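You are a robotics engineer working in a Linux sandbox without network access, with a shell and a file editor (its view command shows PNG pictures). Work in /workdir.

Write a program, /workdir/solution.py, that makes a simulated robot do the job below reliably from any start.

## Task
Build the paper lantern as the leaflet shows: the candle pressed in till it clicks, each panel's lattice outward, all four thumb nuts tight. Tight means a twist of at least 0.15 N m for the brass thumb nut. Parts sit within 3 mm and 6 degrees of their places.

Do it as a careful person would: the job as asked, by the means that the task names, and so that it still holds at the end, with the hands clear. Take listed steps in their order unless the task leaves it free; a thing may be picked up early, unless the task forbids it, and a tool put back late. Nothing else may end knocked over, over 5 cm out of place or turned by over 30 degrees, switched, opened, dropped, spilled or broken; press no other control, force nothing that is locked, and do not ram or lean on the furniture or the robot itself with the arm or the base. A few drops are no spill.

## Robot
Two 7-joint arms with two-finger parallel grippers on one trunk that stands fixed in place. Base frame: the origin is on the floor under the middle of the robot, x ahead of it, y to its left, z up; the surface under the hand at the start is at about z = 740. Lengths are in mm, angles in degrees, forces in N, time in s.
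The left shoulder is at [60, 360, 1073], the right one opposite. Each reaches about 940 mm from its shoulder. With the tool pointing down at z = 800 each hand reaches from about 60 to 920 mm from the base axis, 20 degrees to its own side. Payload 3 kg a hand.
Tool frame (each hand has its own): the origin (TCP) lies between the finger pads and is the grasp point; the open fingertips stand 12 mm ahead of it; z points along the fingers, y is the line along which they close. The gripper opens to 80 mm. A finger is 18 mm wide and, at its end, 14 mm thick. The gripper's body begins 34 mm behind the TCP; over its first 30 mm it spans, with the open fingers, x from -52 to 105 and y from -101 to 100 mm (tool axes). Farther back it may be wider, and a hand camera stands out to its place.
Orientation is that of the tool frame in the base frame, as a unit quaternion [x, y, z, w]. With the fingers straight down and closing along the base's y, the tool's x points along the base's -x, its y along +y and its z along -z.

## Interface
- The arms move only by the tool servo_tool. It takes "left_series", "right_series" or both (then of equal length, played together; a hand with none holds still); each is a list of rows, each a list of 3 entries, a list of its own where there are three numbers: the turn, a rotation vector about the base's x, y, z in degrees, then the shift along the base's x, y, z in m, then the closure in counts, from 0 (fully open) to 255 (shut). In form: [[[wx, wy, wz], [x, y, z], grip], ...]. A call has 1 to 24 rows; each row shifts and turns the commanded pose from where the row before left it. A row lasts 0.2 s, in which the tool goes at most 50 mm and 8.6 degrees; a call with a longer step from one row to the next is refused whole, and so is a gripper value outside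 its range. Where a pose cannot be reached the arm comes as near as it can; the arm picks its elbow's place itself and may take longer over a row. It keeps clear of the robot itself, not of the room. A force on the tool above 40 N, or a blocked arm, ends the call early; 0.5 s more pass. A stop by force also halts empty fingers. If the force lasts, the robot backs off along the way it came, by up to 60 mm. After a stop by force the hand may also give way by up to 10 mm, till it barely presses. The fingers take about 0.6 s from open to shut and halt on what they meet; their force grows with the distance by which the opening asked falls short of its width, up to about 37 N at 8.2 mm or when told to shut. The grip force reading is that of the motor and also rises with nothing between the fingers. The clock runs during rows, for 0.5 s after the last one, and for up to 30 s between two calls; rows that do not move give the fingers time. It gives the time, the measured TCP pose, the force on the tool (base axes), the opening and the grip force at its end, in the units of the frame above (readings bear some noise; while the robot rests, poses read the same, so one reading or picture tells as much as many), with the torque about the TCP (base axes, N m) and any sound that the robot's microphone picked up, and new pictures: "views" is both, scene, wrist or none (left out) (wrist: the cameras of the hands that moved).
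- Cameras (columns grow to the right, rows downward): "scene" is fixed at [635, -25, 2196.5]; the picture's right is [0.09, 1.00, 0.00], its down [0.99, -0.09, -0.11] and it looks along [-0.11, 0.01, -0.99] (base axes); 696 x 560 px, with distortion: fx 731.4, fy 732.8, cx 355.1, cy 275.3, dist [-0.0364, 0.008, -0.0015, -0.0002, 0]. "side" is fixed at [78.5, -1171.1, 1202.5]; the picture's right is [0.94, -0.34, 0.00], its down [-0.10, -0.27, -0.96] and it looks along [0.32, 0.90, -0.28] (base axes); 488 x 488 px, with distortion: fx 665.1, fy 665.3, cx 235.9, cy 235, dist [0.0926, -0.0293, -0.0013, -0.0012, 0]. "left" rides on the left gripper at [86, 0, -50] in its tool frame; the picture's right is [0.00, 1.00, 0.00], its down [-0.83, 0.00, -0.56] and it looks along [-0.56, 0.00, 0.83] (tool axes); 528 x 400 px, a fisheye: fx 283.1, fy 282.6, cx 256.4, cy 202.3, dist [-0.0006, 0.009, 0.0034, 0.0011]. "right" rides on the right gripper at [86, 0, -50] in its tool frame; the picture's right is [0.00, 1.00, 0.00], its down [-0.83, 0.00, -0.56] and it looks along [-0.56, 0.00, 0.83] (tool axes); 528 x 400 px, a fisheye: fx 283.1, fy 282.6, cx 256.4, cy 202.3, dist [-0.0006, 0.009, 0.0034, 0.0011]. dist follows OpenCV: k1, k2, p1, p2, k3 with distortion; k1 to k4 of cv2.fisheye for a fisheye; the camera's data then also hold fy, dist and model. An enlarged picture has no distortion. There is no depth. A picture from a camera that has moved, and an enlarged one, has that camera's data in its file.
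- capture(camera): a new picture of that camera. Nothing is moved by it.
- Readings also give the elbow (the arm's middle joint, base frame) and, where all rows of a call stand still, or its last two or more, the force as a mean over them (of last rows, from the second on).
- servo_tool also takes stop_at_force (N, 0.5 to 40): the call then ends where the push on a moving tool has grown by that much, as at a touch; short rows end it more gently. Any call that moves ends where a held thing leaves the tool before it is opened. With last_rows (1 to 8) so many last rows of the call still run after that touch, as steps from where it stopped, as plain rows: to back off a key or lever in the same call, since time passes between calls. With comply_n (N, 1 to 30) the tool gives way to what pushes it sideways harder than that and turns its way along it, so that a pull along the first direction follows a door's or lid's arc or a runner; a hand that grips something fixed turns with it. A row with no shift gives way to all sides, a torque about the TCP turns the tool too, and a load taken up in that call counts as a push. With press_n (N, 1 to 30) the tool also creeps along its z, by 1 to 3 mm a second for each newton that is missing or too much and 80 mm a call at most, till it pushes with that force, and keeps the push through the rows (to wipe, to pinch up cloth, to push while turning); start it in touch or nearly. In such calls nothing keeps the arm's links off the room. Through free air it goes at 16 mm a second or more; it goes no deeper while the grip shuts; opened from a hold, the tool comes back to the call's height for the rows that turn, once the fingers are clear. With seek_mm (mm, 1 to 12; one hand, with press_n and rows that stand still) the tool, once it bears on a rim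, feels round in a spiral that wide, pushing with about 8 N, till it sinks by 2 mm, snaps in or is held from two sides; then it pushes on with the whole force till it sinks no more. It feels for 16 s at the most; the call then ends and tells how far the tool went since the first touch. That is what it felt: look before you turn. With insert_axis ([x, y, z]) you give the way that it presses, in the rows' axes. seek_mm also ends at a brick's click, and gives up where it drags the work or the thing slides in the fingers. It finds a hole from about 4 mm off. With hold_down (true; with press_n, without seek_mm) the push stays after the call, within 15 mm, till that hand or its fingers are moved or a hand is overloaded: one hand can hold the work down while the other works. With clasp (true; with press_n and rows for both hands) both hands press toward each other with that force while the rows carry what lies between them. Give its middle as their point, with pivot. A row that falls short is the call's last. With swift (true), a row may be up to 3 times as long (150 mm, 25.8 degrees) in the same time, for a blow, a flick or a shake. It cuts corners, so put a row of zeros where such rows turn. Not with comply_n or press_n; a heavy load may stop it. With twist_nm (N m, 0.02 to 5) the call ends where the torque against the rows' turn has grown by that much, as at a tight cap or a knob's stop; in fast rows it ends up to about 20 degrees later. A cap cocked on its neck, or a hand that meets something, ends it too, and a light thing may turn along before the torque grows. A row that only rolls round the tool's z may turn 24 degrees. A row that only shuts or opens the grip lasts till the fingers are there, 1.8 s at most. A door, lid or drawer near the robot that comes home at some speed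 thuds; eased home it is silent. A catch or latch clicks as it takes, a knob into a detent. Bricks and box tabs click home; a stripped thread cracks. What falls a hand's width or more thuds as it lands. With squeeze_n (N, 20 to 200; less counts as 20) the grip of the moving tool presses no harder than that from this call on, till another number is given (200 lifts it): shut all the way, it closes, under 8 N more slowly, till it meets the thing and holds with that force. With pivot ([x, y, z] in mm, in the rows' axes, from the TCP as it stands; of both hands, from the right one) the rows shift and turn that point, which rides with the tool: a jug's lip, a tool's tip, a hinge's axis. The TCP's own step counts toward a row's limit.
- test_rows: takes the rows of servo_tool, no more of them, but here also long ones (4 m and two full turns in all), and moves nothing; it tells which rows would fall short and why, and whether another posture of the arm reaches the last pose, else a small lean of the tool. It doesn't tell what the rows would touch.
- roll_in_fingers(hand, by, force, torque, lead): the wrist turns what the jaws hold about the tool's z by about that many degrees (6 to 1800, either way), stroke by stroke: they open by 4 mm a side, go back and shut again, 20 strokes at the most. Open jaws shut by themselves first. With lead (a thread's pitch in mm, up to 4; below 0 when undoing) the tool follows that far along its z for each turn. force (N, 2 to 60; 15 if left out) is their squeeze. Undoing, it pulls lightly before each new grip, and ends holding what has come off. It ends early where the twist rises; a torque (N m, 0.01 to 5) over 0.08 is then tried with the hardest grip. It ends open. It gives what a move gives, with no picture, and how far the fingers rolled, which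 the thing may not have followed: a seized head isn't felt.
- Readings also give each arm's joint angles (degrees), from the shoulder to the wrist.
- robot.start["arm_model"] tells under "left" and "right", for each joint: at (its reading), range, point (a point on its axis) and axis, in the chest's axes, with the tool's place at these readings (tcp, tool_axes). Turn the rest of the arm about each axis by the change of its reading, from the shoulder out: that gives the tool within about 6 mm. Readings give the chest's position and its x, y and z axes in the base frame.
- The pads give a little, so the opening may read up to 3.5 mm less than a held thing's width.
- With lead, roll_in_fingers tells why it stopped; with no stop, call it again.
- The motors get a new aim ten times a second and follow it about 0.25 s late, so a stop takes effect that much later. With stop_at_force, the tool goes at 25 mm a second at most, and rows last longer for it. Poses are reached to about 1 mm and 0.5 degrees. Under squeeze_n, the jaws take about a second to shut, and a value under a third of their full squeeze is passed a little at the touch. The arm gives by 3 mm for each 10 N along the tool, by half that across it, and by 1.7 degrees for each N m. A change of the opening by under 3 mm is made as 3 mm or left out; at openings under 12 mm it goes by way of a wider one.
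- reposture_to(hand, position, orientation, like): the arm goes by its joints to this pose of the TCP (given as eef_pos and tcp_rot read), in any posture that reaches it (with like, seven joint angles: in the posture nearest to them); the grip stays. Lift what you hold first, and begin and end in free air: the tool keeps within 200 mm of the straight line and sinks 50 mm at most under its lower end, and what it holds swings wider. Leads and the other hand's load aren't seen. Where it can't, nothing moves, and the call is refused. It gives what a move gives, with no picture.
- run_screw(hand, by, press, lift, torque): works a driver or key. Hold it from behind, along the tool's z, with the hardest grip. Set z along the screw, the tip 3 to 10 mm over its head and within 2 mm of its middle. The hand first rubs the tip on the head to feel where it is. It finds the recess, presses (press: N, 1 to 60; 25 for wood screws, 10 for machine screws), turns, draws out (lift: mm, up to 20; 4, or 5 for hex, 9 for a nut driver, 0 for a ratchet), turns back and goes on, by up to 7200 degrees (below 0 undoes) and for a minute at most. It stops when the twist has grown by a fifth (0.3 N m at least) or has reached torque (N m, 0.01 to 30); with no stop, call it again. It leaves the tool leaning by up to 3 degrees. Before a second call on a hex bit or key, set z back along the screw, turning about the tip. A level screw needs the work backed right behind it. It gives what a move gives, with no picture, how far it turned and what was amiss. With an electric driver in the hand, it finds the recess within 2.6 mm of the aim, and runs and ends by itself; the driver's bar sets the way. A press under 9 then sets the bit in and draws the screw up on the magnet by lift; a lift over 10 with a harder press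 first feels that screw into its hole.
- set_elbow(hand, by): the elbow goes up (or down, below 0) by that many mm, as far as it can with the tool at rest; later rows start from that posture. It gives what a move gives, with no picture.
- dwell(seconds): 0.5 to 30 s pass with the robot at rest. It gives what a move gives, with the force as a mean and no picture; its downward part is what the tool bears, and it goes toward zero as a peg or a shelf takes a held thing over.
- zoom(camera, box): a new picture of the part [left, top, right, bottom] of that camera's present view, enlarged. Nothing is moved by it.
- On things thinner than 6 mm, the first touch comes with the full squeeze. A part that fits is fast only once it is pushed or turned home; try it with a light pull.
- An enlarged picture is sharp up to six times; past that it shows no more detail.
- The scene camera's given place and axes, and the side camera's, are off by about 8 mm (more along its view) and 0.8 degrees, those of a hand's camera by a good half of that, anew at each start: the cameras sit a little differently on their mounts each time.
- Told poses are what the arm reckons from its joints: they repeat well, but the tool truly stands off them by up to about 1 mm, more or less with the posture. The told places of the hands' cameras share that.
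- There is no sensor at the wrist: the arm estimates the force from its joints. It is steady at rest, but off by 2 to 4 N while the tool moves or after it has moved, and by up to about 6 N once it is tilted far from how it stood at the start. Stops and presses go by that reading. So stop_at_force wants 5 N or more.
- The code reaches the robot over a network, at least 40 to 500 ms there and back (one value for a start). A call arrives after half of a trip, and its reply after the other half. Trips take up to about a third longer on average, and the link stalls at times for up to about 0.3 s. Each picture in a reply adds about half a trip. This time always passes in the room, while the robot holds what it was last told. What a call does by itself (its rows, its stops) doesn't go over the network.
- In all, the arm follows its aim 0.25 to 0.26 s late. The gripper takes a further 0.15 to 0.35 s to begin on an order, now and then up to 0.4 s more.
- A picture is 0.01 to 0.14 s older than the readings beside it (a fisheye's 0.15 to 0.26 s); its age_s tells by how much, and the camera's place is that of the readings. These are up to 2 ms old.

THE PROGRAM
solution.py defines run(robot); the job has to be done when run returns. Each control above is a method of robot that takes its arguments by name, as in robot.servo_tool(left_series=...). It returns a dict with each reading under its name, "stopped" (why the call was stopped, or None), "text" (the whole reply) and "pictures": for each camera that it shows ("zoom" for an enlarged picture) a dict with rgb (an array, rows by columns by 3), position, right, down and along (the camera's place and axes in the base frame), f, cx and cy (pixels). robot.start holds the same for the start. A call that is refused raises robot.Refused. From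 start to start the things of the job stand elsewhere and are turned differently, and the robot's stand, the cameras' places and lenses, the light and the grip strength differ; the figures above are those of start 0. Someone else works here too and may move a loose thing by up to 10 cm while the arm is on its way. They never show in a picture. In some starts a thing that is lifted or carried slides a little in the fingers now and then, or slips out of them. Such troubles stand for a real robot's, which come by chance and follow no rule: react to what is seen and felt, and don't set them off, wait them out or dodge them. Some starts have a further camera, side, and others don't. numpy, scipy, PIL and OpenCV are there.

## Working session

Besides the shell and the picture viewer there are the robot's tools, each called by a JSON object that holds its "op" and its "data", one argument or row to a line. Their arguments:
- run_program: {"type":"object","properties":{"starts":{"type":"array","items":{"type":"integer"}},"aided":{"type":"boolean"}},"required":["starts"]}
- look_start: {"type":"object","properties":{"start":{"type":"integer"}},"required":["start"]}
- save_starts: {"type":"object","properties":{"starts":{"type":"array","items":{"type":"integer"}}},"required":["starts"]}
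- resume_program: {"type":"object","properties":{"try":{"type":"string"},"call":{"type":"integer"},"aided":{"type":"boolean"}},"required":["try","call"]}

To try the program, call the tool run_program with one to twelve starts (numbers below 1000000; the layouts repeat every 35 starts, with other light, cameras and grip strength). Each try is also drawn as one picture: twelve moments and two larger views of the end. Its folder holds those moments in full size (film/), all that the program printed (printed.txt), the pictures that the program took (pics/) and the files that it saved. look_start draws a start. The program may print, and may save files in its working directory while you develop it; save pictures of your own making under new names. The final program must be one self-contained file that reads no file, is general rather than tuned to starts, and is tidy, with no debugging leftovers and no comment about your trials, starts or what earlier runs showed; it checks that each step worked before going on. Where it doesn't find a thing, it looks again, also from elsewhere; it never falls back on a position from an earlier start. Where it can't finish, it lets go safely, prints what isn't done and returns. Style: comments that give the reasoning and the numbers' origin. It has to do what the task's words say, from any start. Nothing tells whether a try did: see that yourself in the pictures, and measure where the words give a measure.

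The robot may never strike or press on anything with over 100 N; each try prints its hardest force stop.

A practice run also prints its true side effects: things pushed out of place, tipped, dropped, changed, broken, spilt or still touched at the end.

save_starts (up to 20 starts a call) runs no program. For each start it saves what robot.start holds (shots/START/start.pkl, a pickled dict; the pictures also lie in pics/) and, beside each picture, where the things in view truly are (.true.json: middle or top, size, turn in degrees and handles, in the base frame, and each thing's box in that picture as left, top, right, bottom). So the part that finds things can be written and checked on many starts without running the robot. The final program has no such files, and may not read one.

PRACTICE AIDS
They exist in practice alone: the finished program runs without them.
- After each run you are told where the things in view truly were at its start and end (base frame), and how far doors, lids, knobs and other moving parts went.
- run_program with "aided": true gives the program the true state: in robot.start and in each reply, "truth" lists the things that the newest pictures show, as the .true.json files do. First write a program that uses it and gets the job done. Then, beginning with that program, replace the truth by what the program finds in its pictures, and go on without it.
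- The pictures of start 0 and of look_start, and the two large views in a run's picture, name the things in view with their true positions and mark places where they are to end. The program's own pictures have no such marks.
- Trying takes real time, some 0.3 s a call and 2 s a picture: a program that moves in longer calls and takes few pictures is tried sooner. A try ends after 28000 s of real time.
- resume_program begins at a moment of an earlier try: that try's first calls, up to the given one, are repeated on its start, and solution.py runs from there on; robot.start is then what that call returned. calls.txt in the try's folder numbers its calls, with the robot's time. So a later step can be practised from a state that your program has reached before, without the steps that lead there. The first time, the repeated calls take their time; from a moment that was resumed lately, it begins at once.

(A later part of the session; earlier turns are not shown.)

```bash
cd /workdir && cat src/h_lantern.py devlayer.py sv.py x_resume.py t_plan.py
```

```text
# ---------------------------------------------------------------------------------------------
# The leaflet's steps
# ---------------------------------------------------------------------------------------------

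CANDLE_SEAT = 32.5   # the cup's floor, over the table
FRAME_SEAT = BASE_TOP + POST_LENGTH
NUT_SEAT = FRAME_SEAT + FRAME_THICKNESS
TIGHT = 0.25         # N m; the task asks for 0.15, and the pads slip from about 0.3 on


class Lantern(Fitter):
    def __init__(self, robot):
        super().__init__(robot)
        self.fitted = []
        self.panels_sorted = False

    def loose(self, kind):
        return [thing for thing in self.of_kind(kind) if thing not in self.fitted]

    def vacant(self, kind, places):
        """Seats at those of these places on the base where no such part is fitted yet."""
        seats = [Seat(place, self.base) for place in places]
        taken = [thing.pose for thing in self.fitted if thing.kind == kind]
        return lambda arm, thing: [seat for seat in seats if all(distance(seat.pose, T) > 30 for T in taken)]

    def fit_part(self, kind, places):
        """Takes a loose part to a vacant place; one that is out of reach for that is moved first."""
        try:
            arm, thing, seat = self.take(self.loose(kind), GRIPS[kind], self.vacant(kind, places))
        except NoWay:
            if kind not in ANY_GRIPS:
                raise
            self.move_aside(self.loose(kind))
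            return None, None, None
        self.put(arm, thing, seat)
        return arm, thing, seat

    def confirm(self, arm, thing, seat):
        """A picture, from here or else from another side, has to show the part in its seat, well
        within the task's 3 mm and 6 degrees. A nut goes where its stud leans."""
        for turn in (None, -60, 40):
            if turn is not None:
                self.go(arm, arm.lookout(thing.middle(), turn, 1020, 120))
            if (self.inspect(arm, thing) and distance(thing.pose, seat.pose) < (5 if thing.kind == "nut" else 2.5)
                    and np.linalg.norm(turn_between(thing.pose, seat.pose)) < 5):
                self.fitted.append(thing)
                return
        raise Setback(f"the {thing.kind} is not seen in its place")

    def clear_work_spot(self, kinds, radius):
        """Moves such parts away that lie this near to it; gives one that can't be moved, if any."""
        for thing in self.things:
            if thing.kind in kinds and distance(thing.pose, self.work_spot) < radius + 20 * (thing.kind == "candle"):
                try:
                    self.move_aside([thing])
                except NoWay:
                    return thing
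        return None

    def place_base(self):
        """The base is carried to where there is room to build on it."""
        stuck = []
        while not stuck or stuck[-1] is not None:
            self.work_spot = self.choose_work_spot(stuck)
            stuck.append(self.clear_work_spot(("nut", "candle"), 125))
            if stuck[-1] in stuck[:-1]:
                raise Setback("there is no room for the lantern")
        arm, *_ = self.carry([self.base], GRIPS["base"], lambda arm, thing: [Seat(self.work_spot)])
        if not self.inspect(arm, self.base):
            self.find_again(arm, self.base)
        for arm in sorted(self.arms, key=lambda other: other is not arm):
            self.calibrate(self.use(arm))
        self.fitted.append(self.base)
        self.clear_work_spot(("nut",), 175)   # beside the finished lantern the hand would have no room

    def fit_candle(self):
        candle, = self.of_kind("candle")
        if candle.holder is None:
            arm = self.use(self.nearest_arm(candle.pose))
            # From right over its middle both ends are in sight; far away, the camera gets there
            # with the hand turned round.
            turns = (0, -90, 80) if distance(candle.pose, pose(*arm.shoulder)) < 700 else (-180, -140, -195)
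            turn = self.look_over(arm, candle, wick_turn, [(turn, 985, 0) for turn in turns])
            candle.pose = candle.pose @ pose(z=CANDLE_LENGTH / 2, roll=turn) @ pose(z=-CANDLE_LENGTH / 2)
            arm, _, seat = self.fit_part("candle", [pose(z=CANDLE_SEAT, yaw=yaw) for yaw in ALL_ROUND])
            if arm is None:
                return
            self.release(arm, candle, seat)
        self.press_candle(self.use(self.nearest_arm(candle.pose)), candle)

    def press_candle(self, arm, candle):
        """With the fingertips, which stay apart for the wick, harder each time till it clicks."""
        arm.open_to(10)
        self.go(arm, arm.lookout(candle.middle(), 0, TABLE + CANDLE_SEAT + CANDLE_LENGTH + 50))
        if not self.inspect(arm, candle):
            self.find_again(arm, self.base)
            raise Setback("the candle is not seen in its cup")
        top = apply(candle.pose, (0, 0, CANDLE_LENGTH))
        touch = tool(*top[:2], top[2] + 12, tool_yaw(arm.aim))
        arm.steer_to(raised(touch, 10), tolerance=1)
        for force in (12, 20, 28, 36):
            arm.sink_to(raised(touch, -16), force)
            if arm.reply.get("heard"):
                self.fitted.append(candle)
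                break
        self.rise(arm, 50)
        if candle not in self.fitted:
            raise Setback("the candle did not click")

    def fit_post(self):
        places = [pose(PITCH * i, PITCH * j, BASE_TOP, np.degrees(np.arctan2(-j, -i)) - 45) for i, j in CORNERS]
        arm, post, seat = self.fit_part("post", places)
        self.release(arm, post, seat)
        self.confirm(arm, post, seat)

    def sort_out_panels(self):
        """Sees which face of each panel bears the lattice, from before the stand."""
        panels = self.of_kind("panel")
        arm = self.use(self.nearest_arm(panels[0].holder.pose))
        self.go(arm, arm.lookout(panels[0].holder.middle(), 0, 1050, 240))
        view = arm.zoom(np.concatenate([panel.corners() for panel in panels]))
        seen = self.measure([view], panels[0].holder)
        for panel in panels:
            turn = lattice_turn([view], panel, self.things) if seen else None
            if turn is None:
                turn = self.look_over(arm, panel, lattice_turn, [(turn, 1020, 200) for turn in (-50, 50, -100)])
            panel.turn_round(turn)
        self.panels_sorted = True

    def fit_panel(self):
        if not self.panels_sorted:
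            self.sort_out_panels()
        arm, panel, seat = self.fit_part("panel", [pose(yaw=90 * k) @ pose(0, -PITCH, BASE_TOP) for k in range(4)])
        self.release(arm, panel, seat)
        self.confirm(arm, panel, seat)

    def fit_frame(self):
        arm, frame, seat = self.fit_part("frame", [pose(z=FRAME_SEAT, yaw=90 * k) for k in range(4)])
        if arm:
            self.release(arm, frame, seat)
            self.confirm(arm, frame, seat)

    def fit_nut(self):
        """A nut that has caught its thread is never lifted again: it would pull the post out."""
        if not self.loose("nut"):
            self.add(Thing("nut", pose(z=TABLE)))
        nut = next((nut for nut in self.loose("nut") if nut.holder is self.base), None)
        if nut is None:
            places = [pose(PITCH * i, PITCH * j, NUT_SEAT, yaw) for i, j in CORNERS for yaw in (0, 120, 240)]
            arm, nut, seat = self.fit_part("nut", places)
            if arm is None:
                return
            nut.holder, nut.place, nut.home = seat.holder, seat.place, seat.place
        else:
            arm, seat = self.use(self.nearest_arm(nut.pose)), Seat(nut.home, self.base)
            over = tool(*nut.pose[:2, 3], TABLE + NUT_SEAT + 40, arm.heading(nut.pose))
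            arm.open_to(40)
            self.go(arm, over)
            arm.sink_to(raised(over, -20), 6)
        try:
            self.tighten(arm)
        except Lost:
            self.look_for_dropped(arm, nut)
            raise
        self.release(arm, nut, seat)
        self.confirm(arm, nut, seat)

    def tighten(self, arm):
        """The nut stands some seven turns over the frame. The first two catch the thread; the
        fingers then go down to where it will end. Rolling doesn't feel a nut that is tight
        already, so the twist is measured whenever it may be."""
        low = TABLE + NUT_SEAT + 16
        for turns in range(2, 16, 2):
            stopped = arm.roll(720, TIGHT)
            if "nothing" in stopped:
                raise Lost("the nut has left its stud")
            if arm.hand.pose[2, 3] > low + 1.5:
                arm.sink_to(pose(z=low), 6)
            if (stopped or turns >= 8) and self.twist(arm) > (0.1 if "torque" in stopped and turns > 4 else 0.15):
                return
        raise Setback("the nut doesn't get tight")

    def twist(self, arm):
        """Turns the nut on in small steps with the hardest grip; gives the twist that it bears.
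        The pads creep, so it is read right after each step; the first only takes up the play."""
        at_rest, readings = arm.mean_torque(), []
        arm.open_to(0, squeeze_n=200)
        for _ in range(9):
            arm.follow([turned(arm.aim, -4)])
            readings.append(arm.torque[2])
        arm.open_to(self.grip.opening)
        return np.mean(readings[1:]) - at_rest

    def build(self):
        self.attempt(self.survey, lambda: self.surveyed, 3)
        self.attempt(self.make_way, lambda: self.way_made, 4)
        for kind, count, step in (("base", 1, self.place_base), ("candle", 1, self.fit_candle),
                                  ("post", 4, self.fit_post), ("panel", 4, self.fit_panel),
                                  ("frame", 1, self.fit_frame), ("nut", 4, self.fit_nut)):
            self.attempt(step, lambda: self.count(kind) == count, 3 * count + 5)

    def count(self, kind):
        return sum(thing.kind == kind for thing in self.fitted)

    def attempt(self, step, done, tries):
        for _ in range(tries):
            try:
                self.free_hands()
                step()
            except (Setback, self.robot.Refused) as setback:
                print("Setback:", setback)
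            if done():
                return
        raise GiveUp("a step failed again and again")

    def free_hands(self):
        """After a setback: finds what has been dropped, puts back what is held, and rises clear."""
        for arm in self.arms:
            thing = self.load(arm)
            if thing is not None and not self.holds(arm):
                self.look_for_dropped(arm, thing)
            elif thing is not None:
                self.rise_clear(arm)
                self.put(arm, thing, self.origin)
                self.release(arm, thing, self.origin)
            elif arm.closure == 255:
                arm.open_to(min(arm.opening + 14, 80))
            self.rise_clear(arm)

    def let_go(self, arm):
        """What is still held is lowered onto a free patch of the table and left there."""
        thing = self.load(arm)
        if thing is not None and self.holds(arm):
            self.rise_clear(arm)
            edge, low, tall = self.clearance(thing)
            reach = np.linalg.norm(GRID - arm.shoulder[:2], axis=-1)
            merit = np.min([edge, low, tall - 40, reach - 300, 750 - reach], 0)
            self.go(arm, pose(*GRID[np.unravel_index(merit.argmax(), merit.shape)] - thing.middle()[:2]) @ arm.aim)
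            arm.sink_to(raised(arm.aim, TABLE - 5 - thing.corners()[:, 2].min()), 6)
            arm.open_to(self.grip.opening)
        if thing is not None:
            thing.hand_to(None)

    def leave(self):
        for arm in self.arms:
            try:
                self.let_go(arm)
                self.rise_clear(arm)
                self.park(arm)
            except (Setback, self.robot.Refused) as setback:
                print("Setback:", setback)

    def report(self):
        missing = [f"{count - self.count(kind)} of {count} {name}" for kind, count, name in
                   (("candle", 1, "candle"), ("post", 4, "posts"), ("panel", 4, "panels"), ("frame", 1, "top frame"),
                    ("nut", 4, "thumb nuts")) if self.count(kind) < count]
        print("Not done, left to fit: " + ", ".join(missing) if missing else "The lantern is built.")


def run(robot):
    lantern = Lantern(robot)
    try:
        lantern.build()
    except (GiveUp, Setback, robot.Refused) as reason:
        print("Giving up:", reason)
    lantern.leave()
    lantern.report()
import time,traceback,functools,pickle,warnings
warnings.simplefilter('ignore')
np.set_printoptions(precision=2,suppress=True,linewidth=250)
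LOG=open('log.txt','w',buffering=1); ST=dict(calls=0,t=0,depth=0,n=0,job=None)
def log(*a): print(f"{ST['calls']:4d} {ST['t']:6.0f}"+'  '*ST['depth'],*a,file=LOG)
def pp(T):
    e=Rotation.from_matrix(T[:3,:3]).as_euler('ZYX',degrees=True)
    return '(%.1f %.1f %.1f|%.1f %.1f %.1f)'%(*T[:3,3],*e)
def sh(x):
    if isinstance(x,Seat): return 'seat'+pp(x.pose)
    if isinstance(x,Thing): return x.kind+pp(x.pose)
    if isinstance(x,Arm): return x.name
    if isinstance(x,Grip): return f'grip{pp(x.place)}c{x.cost:.1f}'
    if isinstance(x,np.ndarray): return pp(x) if x.shape==(4,4) else (str(x) if x.size<17 else '')
    if isinstance(x,tuple): return ' '.join(sh(y) for y in x)
    if isinstance(x,(float,np.floating)): return f'{x:.2f}'
    if isinstance(x,(int,str,bool,np.bool_,np.integer)) or x is None: return str(x)
    return ''
def draw(view,things):
    im=np.clip(view.rgb,0,255).astype(np.uint8)[:,:,::-1].copy()
    for t in things:
        if not len(t.edge_points): continue
        T=t.pose; P=apply(T,t.edge_points); G=t.edge_tangents@T[:3,:3].T
        e=find_edges(view,P,G,things,0.8)
        if e is None: continue
        for (u,v),w in zip(view.project(P[e[0]]),e[4]): cv2.circle(im,(int(round(u)),int(round(v))),0 if view.lens.focal[0]<500 else 1,(255,255,0) if w>0 else (255,0,255),-1)
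    return im
def traced(f,name,enter=False):
    @functools.wraps(f)
    def g(*a,**k):
        if enter: log('>',name,*[sh(x) for x in a]); ST['depth']+=1
        try: r=f(*a,**k)
        except Setback as e:
            if not getattr(e,'told',0): log('!!',name,e); e.told=1
            raise
        finally:
            if enter: ST['depth']-=1
        if not enter or r is not None: log(name,*[sh(x) for x in a if not enter],'=>',sh(r))
        return r
    return g
for c,names in ((Bench,'survey view_fingertips calibrate find_again find_anywhere'),(Fitter,'make_way grasp put lower release move_aside look_over look_for_dropped'),(Lantern,'place_base fit_candle press_candle fit_post fit_panel fit_frame fit_nut tighten')):
    for n in names.split():
        if hasattr(c,n): setattr(c,n,traced(getattr(c,n),n,True))
for c,names in ((Fitter,'plan line_up gauge_load choose_work_spot feel_for_stud'),(Arm,'sink_to'),(Lantern,'confirm twist')):
    for n in names.split(): setattr(c,n,traced(getattr(c,n),n))
for n in 'groove_turn wick_turn lattice_turn'.split(): globals()[n]=traced(globals()[n],n)
_search=search
def search(views,group,others,where):
    for r in _search(views,group,others,where): log('search',sh(group[0]),f'{r:.2f}'); yield r
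_fit=fit
def fit(views,unknowns,things,span,parts=None):
    before=[u[0].pose for u in unknowns]; r=_fit(views,unknowns,things,span,parts)
    P=parts or [u[0] for u in unknowns]; tag=''
    if r[0]<.7 and r.max()<.9 or r[0]<.55 and P[0].kind!='panel' or ST.get('all'):
        tag=f"f{ST['calls']}_{ST['n']}"; ST['n']+=1; cv2.imwrite(tag+'.jpg',draw(views[-1],list({id(t):t for t in [*P,*things]}.values())))
    log('fit',len(views),' '.join(f'{p.kind}:{s:.2f}' for p,s in zip(P,r) if s>0 or p is P[0]),'|',' '.join(u[0].kind+pp(inverse(b)@u[0].pose) for u,b in list(zip(unknowns,before))[:4]),tag)
    return r
_steer=Arm.steer_to
def steer_to(s,target,point=(0,0,0),tolerance=0.35):
    c=ST['calls']; _steer(s,target,point,tolerance); log('steer',ST['calls']-c,'miss',apply(target,point)-apply(s.hand.pose,point),'lag',s.aim[:3,3]-s.hand.pose[:3,3],'q7',s.reply[s.name+'_joint angles'][6],round(s.wrist_turn(s.aim)),'stretch',round(s.stretch(s.aim)))
Arm.steer_to=steer_to
class Spy:
    def __init__(s,r): s._r=r; s.start=r.start; s.Refused=r.Refused
    def __getattr__(s,n):
        f=getattr(s._r,n)
        def g(**k):
            r=f(**k); ST['calls']+=1; ST['t']=r.get('time_s',ST['t'])
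            if n=='test_rows':
                if any('fall short' in key for key in r): log('test_rows',r['text'][:300].replace('\n',' '))
            elif n=='roll_in_fingers': h=k['hand']; log('roll',r['stopped'],r.get('fingers rolled'),r.get('strokes'),r[h+'_eef_pos'],'F',r[h+'_ft_force'],'T',r[h+'_ft_torque'],r.get('heard'))
            elif (r.get('stopped') and 'stop_at_force' not in k) or r.get('heard'): log('STOP',r.get('stopped'),'heard',r.get('heard'))
            elif r.get('stopped'): h='left' if 'left_series' in k else 'right'; log('touch',r['stopped'][:18],'' if 'changed by as much' in r['stopped'] else r['stopped'],'F',r[h+'_ft_force'],'T',r[h+'_ft_torque'],'o',r[h+'_opening'])
            if 0: h='left' if 'left_series' in k else 'right'; log('shut',r[h+'_opening'],r[h+'_finger_force'])
            return r
        return g
_init=Lantern.__init__
def init(s,r): _init(s,r); ST['job']=s
Lantern.__init__=init
_run=run
def run(robot):
    t=time.time()
    try: _run(Spy(robot))
    except Exception: log(traceback.format_exc()); print(traceback.format_exc()[-600:])
    for th in ST['job'].things: log('end',sh(th))
    for a in ST['job'].arms: log('mount',pp(inverse(MOUNT)@a.mount.pose))
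    print(f"real {time.time()-t:.0f}s cpu {time.process_time():.0f}s sim {ST['t']:.0f}s calls {ST['calls']}")

_lfd=Fitter.look_for_dropped
def lfd(s,arm,thing):
    dump(s,f"state{ST['calls']}.pkl"); return _lfd(s,arm,thing)
Fitter.look_for_dropped=lfd
def dump(s,f):
    D=dict(things=[(t.kind,t.place,t.home,s.things.index(t.holder) if t.holder in s.things else (None if t.holder is None else [a.name for a in s.arms if a.hand is t.holder][0]),t in s.fitted) for t in s.things],
      arms=[(a.mount.pose,a.balance,a.aim,a.closure,vars(a.lens)) for a in s.arms],clutter=s.clutter.astype(np.float32),table=s.table,field=s.field,work=s.work_spot,sorted=s.panels_sorted,
      grip=s.grip and (s.grip.place,s.grip.width),origin=s.origin and (s.origin.place,s.things.index(s.origin.holder) if s.origin.holder else None))
    pickle.dump(D,open(f,'wb'))
_attempt=Lantern.attempt
def attempt(s,step,done,tries):
    def st():
        if s.surveyed: dump(s,f"step{ST['calls']}.pkl")
        step()
    return _attempt(s,st,done,tries)
Lantern.attempt=attempt
_open=Arm.open_to
def open_to(s,w,**k):
    _open(s,w,**k)
    if w==0: log('shut',s.opening,s.reply[s.name+'_finger_force'])
Arm.open_to=open_to
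# offline survey replay helper
from tw import *
import tw,sys,os,re,time
np.set_printoptions(precision=2,suppress=True,linewidth=220)
def pp(T): return '(%.1f %.1f %.1f|%.2f %.2f %.2f)'%(*T[:3,3],*Rotation.from_matrix(T[:3,:3]).as_euler('xyz',degrees=True))
def replay(run,cls=None):
    i=int(run.split('start')[1]); fs=[f for f in sorted(glob.glob(f'runs/{run}/pics/*.png'),key=lambda f:int(f.split('/')[-1].split('_')[0])) if '/000_' not in f][:18]
    if run.startswith('027'): fs[4],fs[5]=fs[5],fs[4]; fs[10],fs[11]=fs[11],fs[10]
    class R: start=pickle.load(open(f'shots/{i%35}/start.pkl','rb'))
    b=(cls or Bench)(R); b.out=[]; b.go=lambda *a:None; b.find_again=lambda a,t: b.out.append('AGAIN '+t.kind)
    def nowhere(t): raise Setback('no '+t.kind)
    b.find_anywhere=nowhere
    if int(run[:3])<30: b.look_around=lambda: [b.arms[k//2].look() for k in range(4)]
    for a in b.arms:
        a.look=lambda a=a: a.view(loadpic(fs.pop(0))); a.zoom=lambda *x,a=a: a.view(loadpic(fs.pop(0))); a.open_to=lambda w,a=a: setattr(a,'opening',w+.1)
    return b
def load_state(f,cls=None,robot=None):
    D=pickle.load(open(f,'rb'))
    class R: start=pickle.load(open('shots/0/start.pkl','rb'))
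    b=(cls or Lantern)(robot or R); T=[]
    for k,p,h,ho,fi in D['things']:
        t=Thing(k,p); t.home=h; T.append(t)
    for t,(k,p,h,ho,fi) in zip(T,D['things']):
        t.holder=None if ho is None else (T[ho] if isinstance(ho,int) else [a.hand for a in b.arms if a.name==ho][0])
        if fi: b.fitted.append(t)
    b.things=T; b.base=b.of_kind('base')[0]
    for a,(m,bal,aim,cl,lens) in zip(b.arms,D['arms']):
        a.mount.pose=m; a.balance=bal; a.aim=aim; a.hand.pose=aim; a.closure=cl; a.opening=80*(1-cl/255); a.lens=Lens.__new__(Lens); vars(a.lens).update(lens)
    b.clutter,b.table,b.field,b.work_spot,b.panels_sorted=D['clutter'].astype(float),D['table'],D['field'],D['work'],D['sorted']; b.calibrated=b.surveyed=True
    return b
def load_state(f,robot):
    D=pickle.load(open(f,'rb')); b=Lantern(robot); T=[]
    for k,p,h,ho,fi in D['things']:
        t=Thing(k,p); t.home=h; T.append(t)
    for t,(k,p,h,ho,fi) in zip(T,D['things']):
        t.holder=None if ho is None else (T[ho] if isinstance(ho,int) else [a.hand for a in b.arms if a.name==ho][0])
        if fi: b.fitted.append(t)
    b.things=T; b.base=b.of_kind('base')[0]
    for a,(m,bal,aim,cl,lens) in zip(b.arms,D['arms']):
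        a.mount.pose=m; a.balance=bal; a.closure=cl; a.lens=Lens.__new__(Lens); vars(a.lens).update(lens)
    b.clutter,b.table,b.field,b.work_spot,b.panels_sorted=D['clutter'].astype(float),D['table'],D['field'],D['work'],D['sorted']; b.calibrated=b.surveyed=True
    return b
def truth(robot,cam,name):
    T=robot.capture(camera=cam)['truth']
    if isinstance(T,dict): T=sum(T.values(),[])
    return [t for t in T if name in t['name']]
# offline planner test: motion and vision stubbed
from tw import *
import time,sys
class FakeRobot:
    def __init__(s,i): s.start=pickle.load(open(f'shots/{i}/start.pkl','rb'))
    def test_rows(s,**k): return {}
    class Refused(Exception): pass
class Fake(Lantern):
    def survey(s):
        W=tworld(s.i); s.things=W; s.base=s.of_kind('base')[0]
        for k in('post','panel'):
            for t in s.of_kind(k): t.hand_to(s.of_kind(k+' stand')[0])
        s.table=(GRID[...,0]>s.edge)&(np.abs(GRID[...,1])<720)
        for a in s.arms: a.aim=tool(400,560*a.side,1120)
        s.surveyed=True
    def go(s,arm,goal):
        load=s.load(arm); grip=None if load is None else inverse(load.place)
        way=route(arm,arm.aim,goal,arm.opening,s.obstacles(arm.hand),load,grip)
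        if way is None: raise Setback('no way')
        arm.aim=goal; arm.hand.pose=goal; s.top=max(T[2,3] for T in way)
    def take(s,things,choices,seats):
        arm,thing,s.grip,seat=s.plan(things,choices,seats); grip=s.grip.place
        arm.opening=s.grip.opening; arm.closure=int(255*(1-arm.opening/80))
        s.go(arm,arm.pulled_in(raised(thing.pose@grip,HOVER[thing.kind])))
        T=thing.pose@grip; ob=s.obstacles(thing); E=seat.pose@grip
        s.log+=f' {arm.name[0]}:{thing.kind}{"" if seat.holder else "*"}'+(f'/{tilt_of(pose(pitch=180)@T):.0f}' if T[2,2]>-.999 else '')
        if s.grip.width==55: s.log+='ends'
        r=min(column_room(arm,T,arm.opening,ob),column_room(arm,E,arm.opening,ob))
        if r<2.9 and thing.kind not in('base',): s.log+=f'(r{r:.1f})'
        arm.hand.pose=T; h=s.lift(thing); thing.hand_to(arm.hand); arm.aim=arm.hand.pose=raised(T,h); arm.opening=s.grip.width; arm.closure=255
        return arm,thing,seat
    def put(s,arm,thing,seat):
        if thing.kind=='panel': s.show_to_camera(arm,thing,seat)
        s.go(arm,raised(seat.pose@inverse(thing.place),seat.heights(thing.kind)[0])); arm.aim=arm.hand.pose=seat.pose@inverse(thing.place)
        if thing.kind=='base': s.log+=f'[{seat.pose[0,3]:.0f},{seat.pose[1,3]:.0f},top{s.top:.0f}]'
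    def approach(s,things,choices,seats):
        arm,thing,grip,seat=s.plan(things,choices,seats); s.log+=f' SLIDE{seat.pose[:2,3]-thing.pose[:2,3]}{np.round((thing.pose@grip.place)[:3,1],1)}'
        arm.move=lambda *a,**k:None; arm.open_to=lambda *a,**k:None
        return arm,thing,grip,seat
    def grasp(s,*a): pass
    def rise(s,*a): pass
    def gauge_load(s,*a): return True
    def release(s,arm,thing,seat):
        thing.hand_to(seat.holder); thing.pose=seat.pose; arm.opening=s.grip.opening; arm.aim=arm.hand.pose=arm.pulled_in(raised(arm.aim,HOVER[thing.kind]))
    def inspect(s,*a): return True
    def calibrate(s,arm): pass
    def look_over(s,arm,thing,judge,lookouts): s.go(arm,arm.lookout(thing.middle(),*lookouts[0])); return 0
    def press_candle(s,arm,c): s.fitted.append(c)
    def sort_out_panels(s): s.panels_sorted=True
    def attempt(s,step,done,tries):
        for _ in range(tries):
            step()
            if done(): return
        raise GiveUp('again')
    def fit_nut(s):
        places = [pose(PITCH * i, PITCH * j, NUT_SEAT, yaw) for i, j in CORNERS for yaw in (0, 120, 240)]
        arm,nut,seat=s.fit_part('nut',places)
        if arm: s.release(arm,nut,seat); s.fitted.append(nut)
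for i in map(int,sys.argv[2:] if __name__=="__main__" else []):
    f=Fake(FakeRobot(i)); f.i=i; f.log=''; f.edge=int(sys.argv[1]); t=time.time()
    try: f.build()
    except (Setback,GiveUp) as e: f.log+=' FAIL'
    print(i,f.log.replace('r:','').replace('l:panel','P').replace('post','p').replace('nut','n'),f'{time.time()-t:.0f}s',flush=True)
```

```bash
cd /workdir && ls runs | tr '\n' ' ' && cat tw.py dev.py truth.py mont.py t_x.py
```

```text
003_start5 004_start5 005_start0 006_start0 007_start5 008_start0 009_start16 009_start20 009_start27 009_start34 009_start6 009_start8 010_start6 011_start0 012_start0 013_start0 014_start0 015_start0 016_start0 017_start0 018_start0 019_start0 020_start0 021_start0 022_start0 023_start0 023_start5 024_start0 024_start5 025_start0 025_start3 026_start0 027_start1 027_start2 027_start3 027_start4 027_start5 027_start7 028_start1 028_start7 029_start10 029_start11 029_start12 029_start13 029_start14 029_start15 029_start17 029_start18 029_start3 029_start9 030_start9 031_start9 032_start9 033_start9 034_start19 034_start21 034_start22 034_start25 034_start28 034_start31 034_start38 034_start47 034_start49 034_start51 034_start53 034_start69 from dev import *
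exec(source())
from truth import things as _things
def tworld(i):
    W=[]; T=_things(i); 
    for t in T:
        x,y,z=t['centre']; n=t['name']; a=t['yaw']
        if n=='lantern base': W.append(Thing('base',pose(x,y,740,a)))
        if n=='lantern top frame': W.append(Thing('frame',pose(x,y,740,a)))
        if n=='brass thumb nut': W.append(Thing('nut',pose(x,y,740,a)))
        if n=='lantern post': W.append(Thing('post',pose(x,y,768,a)))
        if n=='paper panel': W.append(Thing('panel',pose(x,y,748,a)))
        if n=='candle': W.append(Thing('candle',pose(x,y,758,a+180)@pose(pitch=90)@pose(z=-27.5)))
    for k,n,m in (('post stand','lantern post',0),('panel stand','paper panel',0)):
        P=[t for t in T if t['name']==n]; c=np.mean([t['centre'] for t in P],0)
        W.append(Thing(k,pose(c[0],c[1],740,P[0]['yaw'])))
    return W
def draw(view,things,scale=1):
    im=np.clip(view.rgb,0,255).astype(np.uint8)[:,:,::-1].copy()
    if scale!=1: im=cv2.resize(im,None,fx=scale,fy=scale,interpolation=cv2.INTER_CUBIC)
    for t in things:
        T=t.pose; P=apply(T,np.concatenate([s.edge_points for s in t.solids])); G=np.concatenate([s.edge_tangents for s in t.solids])@T[:3,:3].T
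        e=find_edges(view,P,G,things,0.8)
        if e is None: continue
        uv=(view.project(P[e[0]])+.5)*scale-.5
        for (u,v),w in zip(uv,e[4]): cv2.circle(im,(int(round(u)),int(round(v))),0 if scale*view.lens.focal[0]<700 else 1,(255,255,0) if w>0 else (255,0,255),-1)
    return im
def mkgroup(kind):
    t=Thing(kind,pose(600,0,740)); g=[t]
    if kind=='post stand': g+=[Thing('post',pose(30*i,30*j,28),t) for i,j in CORNERS]
    if kind=='panel stand': g+=[Thing('panel',pose(0,y,8),t) for y in(-60,-20,20,60)]
    if kind=='candle': t.pose=pose(600,0,758,pitch=90)
    return g
import glob,json,pickle,sys,cv2,numpy as np
def source(parts='abcdefgh'):
    return '\n\n'.join(open(f).read().rstrip('\n')+'\n' for f in sorted(glob.glob('/workdir/src/*.py')) if f.split('/')[-1][0] in parts)
def loadpic(f):
    f=f[:-4] if f.endswith('.png') else f
    p=json.load(open(f+'.json')); p={k:(np.array(v) if isinstance(v,list) else v) for k,v in p.items()}
    p['rgb']=cv2.imread(f+'.png')[:,:,::-1].copy(); return p
import json,glob,pickle,numpy as np
def things(i):
    out=[]
    for f in glob.glob(f'/workdir/shots/{i}/pics/*.true.json'):
        for t in json.load(open(f))['things']:
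            if not any(o['name']==t['name'] and o['centre']==t['centre'] for o in out): out.append(t)
    return out
import sys,cv2,numpy as np
def mont(files,out,cols=3,h=480):
    ims=[]
    for f in files:
        im=cv2.imread(f) if isinstance(f,str) else f
        s=h/im.shape[0]; im=cv2.resize(im,None,fx=s,fy=s,interpolation=cv2.INTER_CUBIC if s>1 else cv2.INTER_AREA)
        if isinstance(f,str): cv2.putText(im,f.split('/')[-1][:-4],(4,16),0,0.5,(0,0,255),1)
        ims.append(im)
    w=max(i.shape[1] for i in ims)
    ims=[np.pad(i,((0,h-i.shape[0]),(0,w-i.shape[1]),(0,0))) for i in ims]
    while len(ims)%cols: ims.append(np.zeros_like(ims[0]))
    cv2.imwrite(out,np.vstack([np.hstack(ims[k:k+cols]) for k in range(0,len(ims),cols)]))
if __name__=='__main__':
    mont(sys.argv[4:],sys.argv[1],int(sys.argv[2]),int(sys.argv[3]))
from sv import *
b=load_state('runs/034_start25/step107.pkl')
for t in b.things: print(t.kind,pp(t.pose))
c,=b.of_kind('candle'); a=b.arms[0]; a.longest=FULL_STRETCH
print('access',b.access(c)); a.longest=FULL_STRETCH
R=[]
for g in ANY_GRIPS['candle']:
    T=c.pose@g.place
    if not a.reaches(T): continue
    rs={}
    for k in ('post','post stand','panel','panel stand','base','nut'):
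        P=np.concatenate([apply(t.pose,s.surface) for t in b.of_kind(k) for s in t.solids]); rs[k]=round(column_room(a,T,g.opening,P),1)
    rs['cl']=round(column_room(a,T,g.opening,b.clutter),1)
    R.append((sum(v==0 for v in rs.values()),-min(rs.values()),g.width,round(tilt_of(pose(pitch=180)@T)),round(a.wrist_turn(T)),round(a.stretch(T)),rs))
for r in sorted(R,key=lambda r:r[:2])[:14]: print(r)
import cv2
im=np.zeros((*GRID.shape[:2],3),np.uint8); im[b.table]=(60,90,60); im[cell_at(b.clutter)]=(0,0,255)
for t in b.things: im[b.gap_to(t)==0]=(255,255,255) if t.kind in('candle','post','panel','nut') else (100,160,200)
cv2.imwrite('m.png',cv2.resize(im,None,fx=3,fy=3,interpolation=0))
```

View /workdir/start0/pics/000_scene.png

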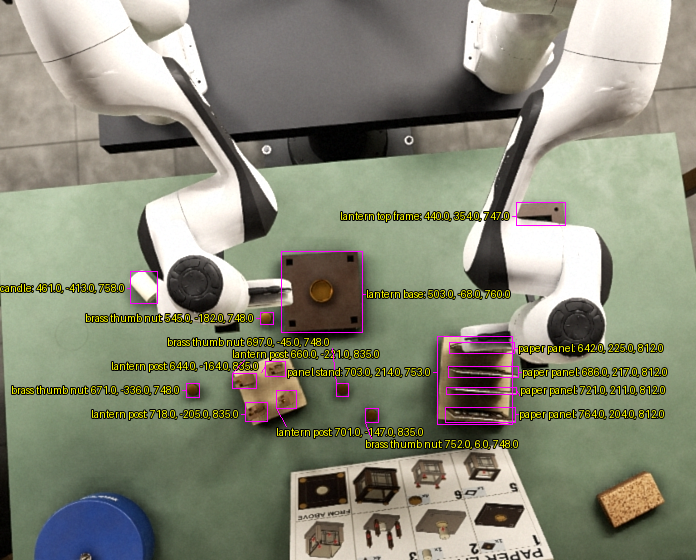

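```bash
cd /workdir && grep -H "left the tool\|slipped\|heard [a-z]" runs/0{22,23,24,25,26,27,28,29,34}_*/log.txt | grep -v "heard None" | cut -c1-220 | head -60; grep -H "left the tool" runs/0{22,23,24,25,26,27,28,29,34}_*/log.txt | cut -c1-200
```

```text
runs/022_start0/log.txt: 110    241     STOP stopped in row 5 (right hand): the force on the tool changed by as much as was asked; the commanded pose now lies on the row's line, as far along as the tool got heard snap
runs/025_start0/log.txt: 130    273     STOP stopped in row 4 (right hand): the force on the tool changed by as much as was asked; the commanded pose now lies on the row's line, as far along as the tool got heard snap
runs/025_start0/log.txt: 484   2019         !! find_again the left arm was stopped on its way: stopped in row 4 (left hand): the held thing left the tool; the commanded pose is now the measured one
runs/025_start0/log.txt: 484   2019     !! put the nut has slipped from the fingers
runs/025_start3/log.txt:  46    118     !! grasp the left arm was stopped on its way: stopped in row 5 (left hand): the held thing left the tool; the commanded pose is now the measured one
runs/027_start1/log.txt: 112    258     STOP stopped in row 3 (left hand): the force on the tool changed by as much as was asked; the commanded pose now lies on the row's line, as far along as the tool got heard snap
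runs/027_start2/log.txt: 123    273     STOP stopped in row 3 (right hand): the force on the tool changed by as much as was asked; the commanded pose now lies on the row's line, as far along as the tool got heard snap
runs/029_start10/log.txt: 125    251     STOP stopped in row 3 (right hand): the force on the tool changed by as much as was asked; the commanded pose now lies on the row's line, as far along as the tool got heard snap
runs/029_start11/log.txt: 130    296     STOP stopped in row 4 (right hand): the force on the tool changed by as much as was asked; the commanded pose now lies on the row's line, as far along as the tool got heard snap
runs/029_start13/log.txt: 110    239     STOP stopped in row 3 (right hand): the force on the tool changed by as much as was asked; the commanded pose now lies on the row's line, as far along as the tool got heard snap
runs/029_start13/log.txt: 339    583     !! grasp the left arm was stopped on its way: stopped in row 5 (left hand): the held thing left the tool; the commanded pose is now the measured one
runs/029_start15/log.txt: 108    253     STOP stopped in row 3 (right hand): the force on the tool changed by as much as was asked; the commanded pose now lies on the row's line, as far along as the tool got heard snap
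runs/029_start3/log.txt: 127    297     STOP stopped in row 3 (left hand): the force on the tool changed by as much as was asked; the commanded pose now lies on the row's line, as far along as the tool got heard snap
runs/029_start9/log.txt:  93    192         !! lower the left arm was stopped on its way: stopped in row 4 (left hand): the held thing left the tool; the commanded pose is now the measured one
runs/029_start9/log.txt:  93    192       !! put the candle has slipped from the fingers
runs/029_start9/log.txt: 127    255     STOP stopped in row 3 (left hand): the force on the tool changed by as much as was asked; the commanded pose now lies on the row's line, as far along as the tool got heard snap
runs/029_start9/log.txt: 363    602       STOP stopped in row 11 (right hand): the held thing left the tool; the commanded pose is now the measured one heard thud
runs/029_start9/log.txt: 363    602       !! lower the right arm was stopped on its way: stopped in row 11 (right hand): the held thing left the tool; the commanded pose is now the measured one
runs/029_start9/log.txt: 363    602     !! put the nut has slipped from the fingers
runs/034_start19/log.txt:  53    109       !! lower the right arm was stopped on its way: stopped in row 11 (right hand): the held thing left the tool; the commanded pose is now the measured one
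runs/034_start19/log.txt:  53    109     !! put the base has slipped from the fingers
runs/034_start19/log.txt: 135    251     STOP stopped in row 3 (right hand): the force on the tool changed by as much as was asked; the commanded pose now lies on the row's line, as far along as the tool got heard snap
runs/034_start19/log.txt: 341    531   !! fit_panel the left arm was stopped on its way: stopped in row 5 (left hand): the held thing left the tool; the commanded pose is now the measured one
runs/034_start19/log.txt: 407    636       !! lower the right arm was stopped on its way: stopped in row 4 (right hand): the held thing left the tool; the commanded pose is now the measured one
runs/034_start19/log.txt: 407    636     !! put the nut has slipped from the fingers
runs/034_start21/log.txt: 143    262     STOP stopped in row 4 (left hand): the force on the tool changed by as much as was asked; the commanded pose now lies on the row's line, as far along as the tool got heard snap
runs/034_start22/log.txt: 117    218       STOP stopped in row 6 (right hand): the force on the tool changed by as much as was asked; the commanded pose now lies on the row's line, as far along as the tool got heard snap
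runs/034_start28/log.txt: 129    240     STOP stopped in row 3 (left hand): the force on the tool changed by as much as was asked; the commanded pose now lies on the row's line, as far along as the tool got heard snap
runs/034_start31/log.txt: 154    298     STOP stopped in row 3 (left hand): the force on the tool changed by as much as was asked; the commanded pose now lies on the row's line, as far along as the tool got heard snap
runs/034_start47/log.txt: 128    248     STOP stopped in row 3 (right hand): the force on the tool changed by as much as was asked; the commanded pose now lies on the row's line, as far along as the tool got heard snap
runs/034_start47/log.txt: 185    329     !! put the post has slipped from the fingers
runs/034_start49/log.txt: 135    263     STOP stopped in row 5 (left hand): the force on the tool changed by as much as was asked; the commanded pose now lies on the row's line, as far along as the tool got heard snap
runs/034_start51/log.txt: 166    381     STOP stopped in row 5 (left hand): the force on the tool changed by as much as was asked; the commanded pose now lies on the row's line, as far along as the tool got heard snap
runs/034_start53/log.txt: 100    220         !! lower the left arm was stopped on its way: stopped in row 9 (left hand): the held thing left the tool; the commanded pose is now the measured one
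runs/034_start53/log.txt: 100    220       !! put the nut has slipped from the fingers
runs/034_start69/log.txt: 136    271     STOP stopped in row 4 (left hand): the force on the tool changed by as much as was asked; the commanded pose now lies on the row's line, as far along as the tool got heard snap
runs/034_start69/log.txt: 548   1389         !! lower the left arm was stopped on its way: stopped in row 5 (left hand): the held thing left the tool; the commanded pose is now the measured one
runs/034_start69/log.txt: 548   1389       !! put the nut has slipped from the fingers
runs/025_start0/log.txt: 484   2019         STOP stopped in row 4 (left hand): the held thing left the tool; the commanded pose is now the measured one heard None
runs/025_start0/log.txt: 484   2019         !! find_again the left arm was stopped on its way: stopped in row 4 (left hand): the held thing left the tool; the commanded pose is now the measured one
runs/025_start3/log.txt:  46    118     STOP stopped in row 5 (left hand): the held thing left the tool; the commanded pose is now the measured one heard None
runs/025_start3/log.txt:  46    118     !! grasp the left arm was stopped on its way: stopped in row 5 (left hand): the held thing left the tool; the commanded pose is now the measured one
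runs/029_start13/log.txt: 339    583     STOP stopped in row 5 (left hand): the held thing left the tool; the commanded pose is now the measured one heard None
runs/029_start13/log.txt: 339    583     !! grasp the left arm was stopped on its way: stopped in row 5 (left hand): the held thing left the tool; the commanded pose is now the measured one
runs/029_start9/log.txt:  93    192         STOP stopped in row 4 (left hand): the held thing left the tool; the commanded pose is now the measured one heard None
runs/029_start9/log.txt:  93    192         !! lower the left arm was stopped on its way: stopped in row 4 (left hand): the held thing left the tool; the commanded pose is now the measured one
runs/029_start9/log.txt: 363    602       STOP stopped in row 11 (right hand): the held thing left the tool; the commanded pose is now the measured one heard thud
runs/029_start9/log.txt: 363    602       !! lower the right arm was stopped on its way: stopped in row 11 (right hand): the held thing left the tool; the commanded pose is now the measured one
runs/034_start19/log.txt:  53    109       STOP stopped in row 11 (right hand): the held thing left the tool; the commanded pose is now the measured one heard None
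runs/034_start19/log.txt:  53    109       !! lower the right arm was stopped on its way: stopped in row 11 (right hand): the held thing left the tool; the commanded pose is now the measured one
runs/034_start19/log.txt: 341    531   STOP stopped in row 5 (left hand): the held thing left the tool; the commanded pose is now the measured one heard None
runs/034_start19/log.txt: 341    531   !! fit_panel the left arm was stopped on its way: stopped in row 5 (left hand): the held thing left the tool; the commanded pose is now the measured one
runs/034_start19/log.txt: 407    636       STOP stopped in row 4 (right hand): the held thing left the tool; the commanded pose is now the measured one heard None
runs/034_start19/log.txt: 407    636       !! lower the right arm was stopped on its way: stopped in row 4 (right hand): the held thing left the tool; the commanded pose is now the measured one
runs/034_start31/log.txt: 486   1149     STOP stopped in row 1 (right hand): the held thing left the tool; the commanded pose is now the measured one heard None
runs/034_start53/log.txt: 100    220         STOP stopped in row 9 (left hand): the held thing left the tool; the commanded pose is now the measured one heard None
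runs/034_start53/log.txt: 100    220         !! lower the left arm was stopped on its way: stopped in row 9 (left hand): the held thing left the tool; the commanded pose is now the measured one
runs/034_start69/log.txt: 548   1389         STOP stopped in row 5 (left hand): the held thing left the tool; the commanded pose is now the measured one heard None
runs/034_start69/log.txt: 548   1389         !! lower the left arm was stopped on its way: stopped in row 5 (left hand): the held thing left the tool; the commanded pose is now the measured onegrep: runs/023_*/log.txt: No such file or directory
grep: runs/024_*/log.txt: No such file or directory
grep: runs/026_*/log.txt: No such file or directory
grep: runs/023_*/log.txt: No such file or directory
grep: runs/024_*/log.txt: No such file or directory
grep: runs/026_*/log.txt: No such file or directory
```

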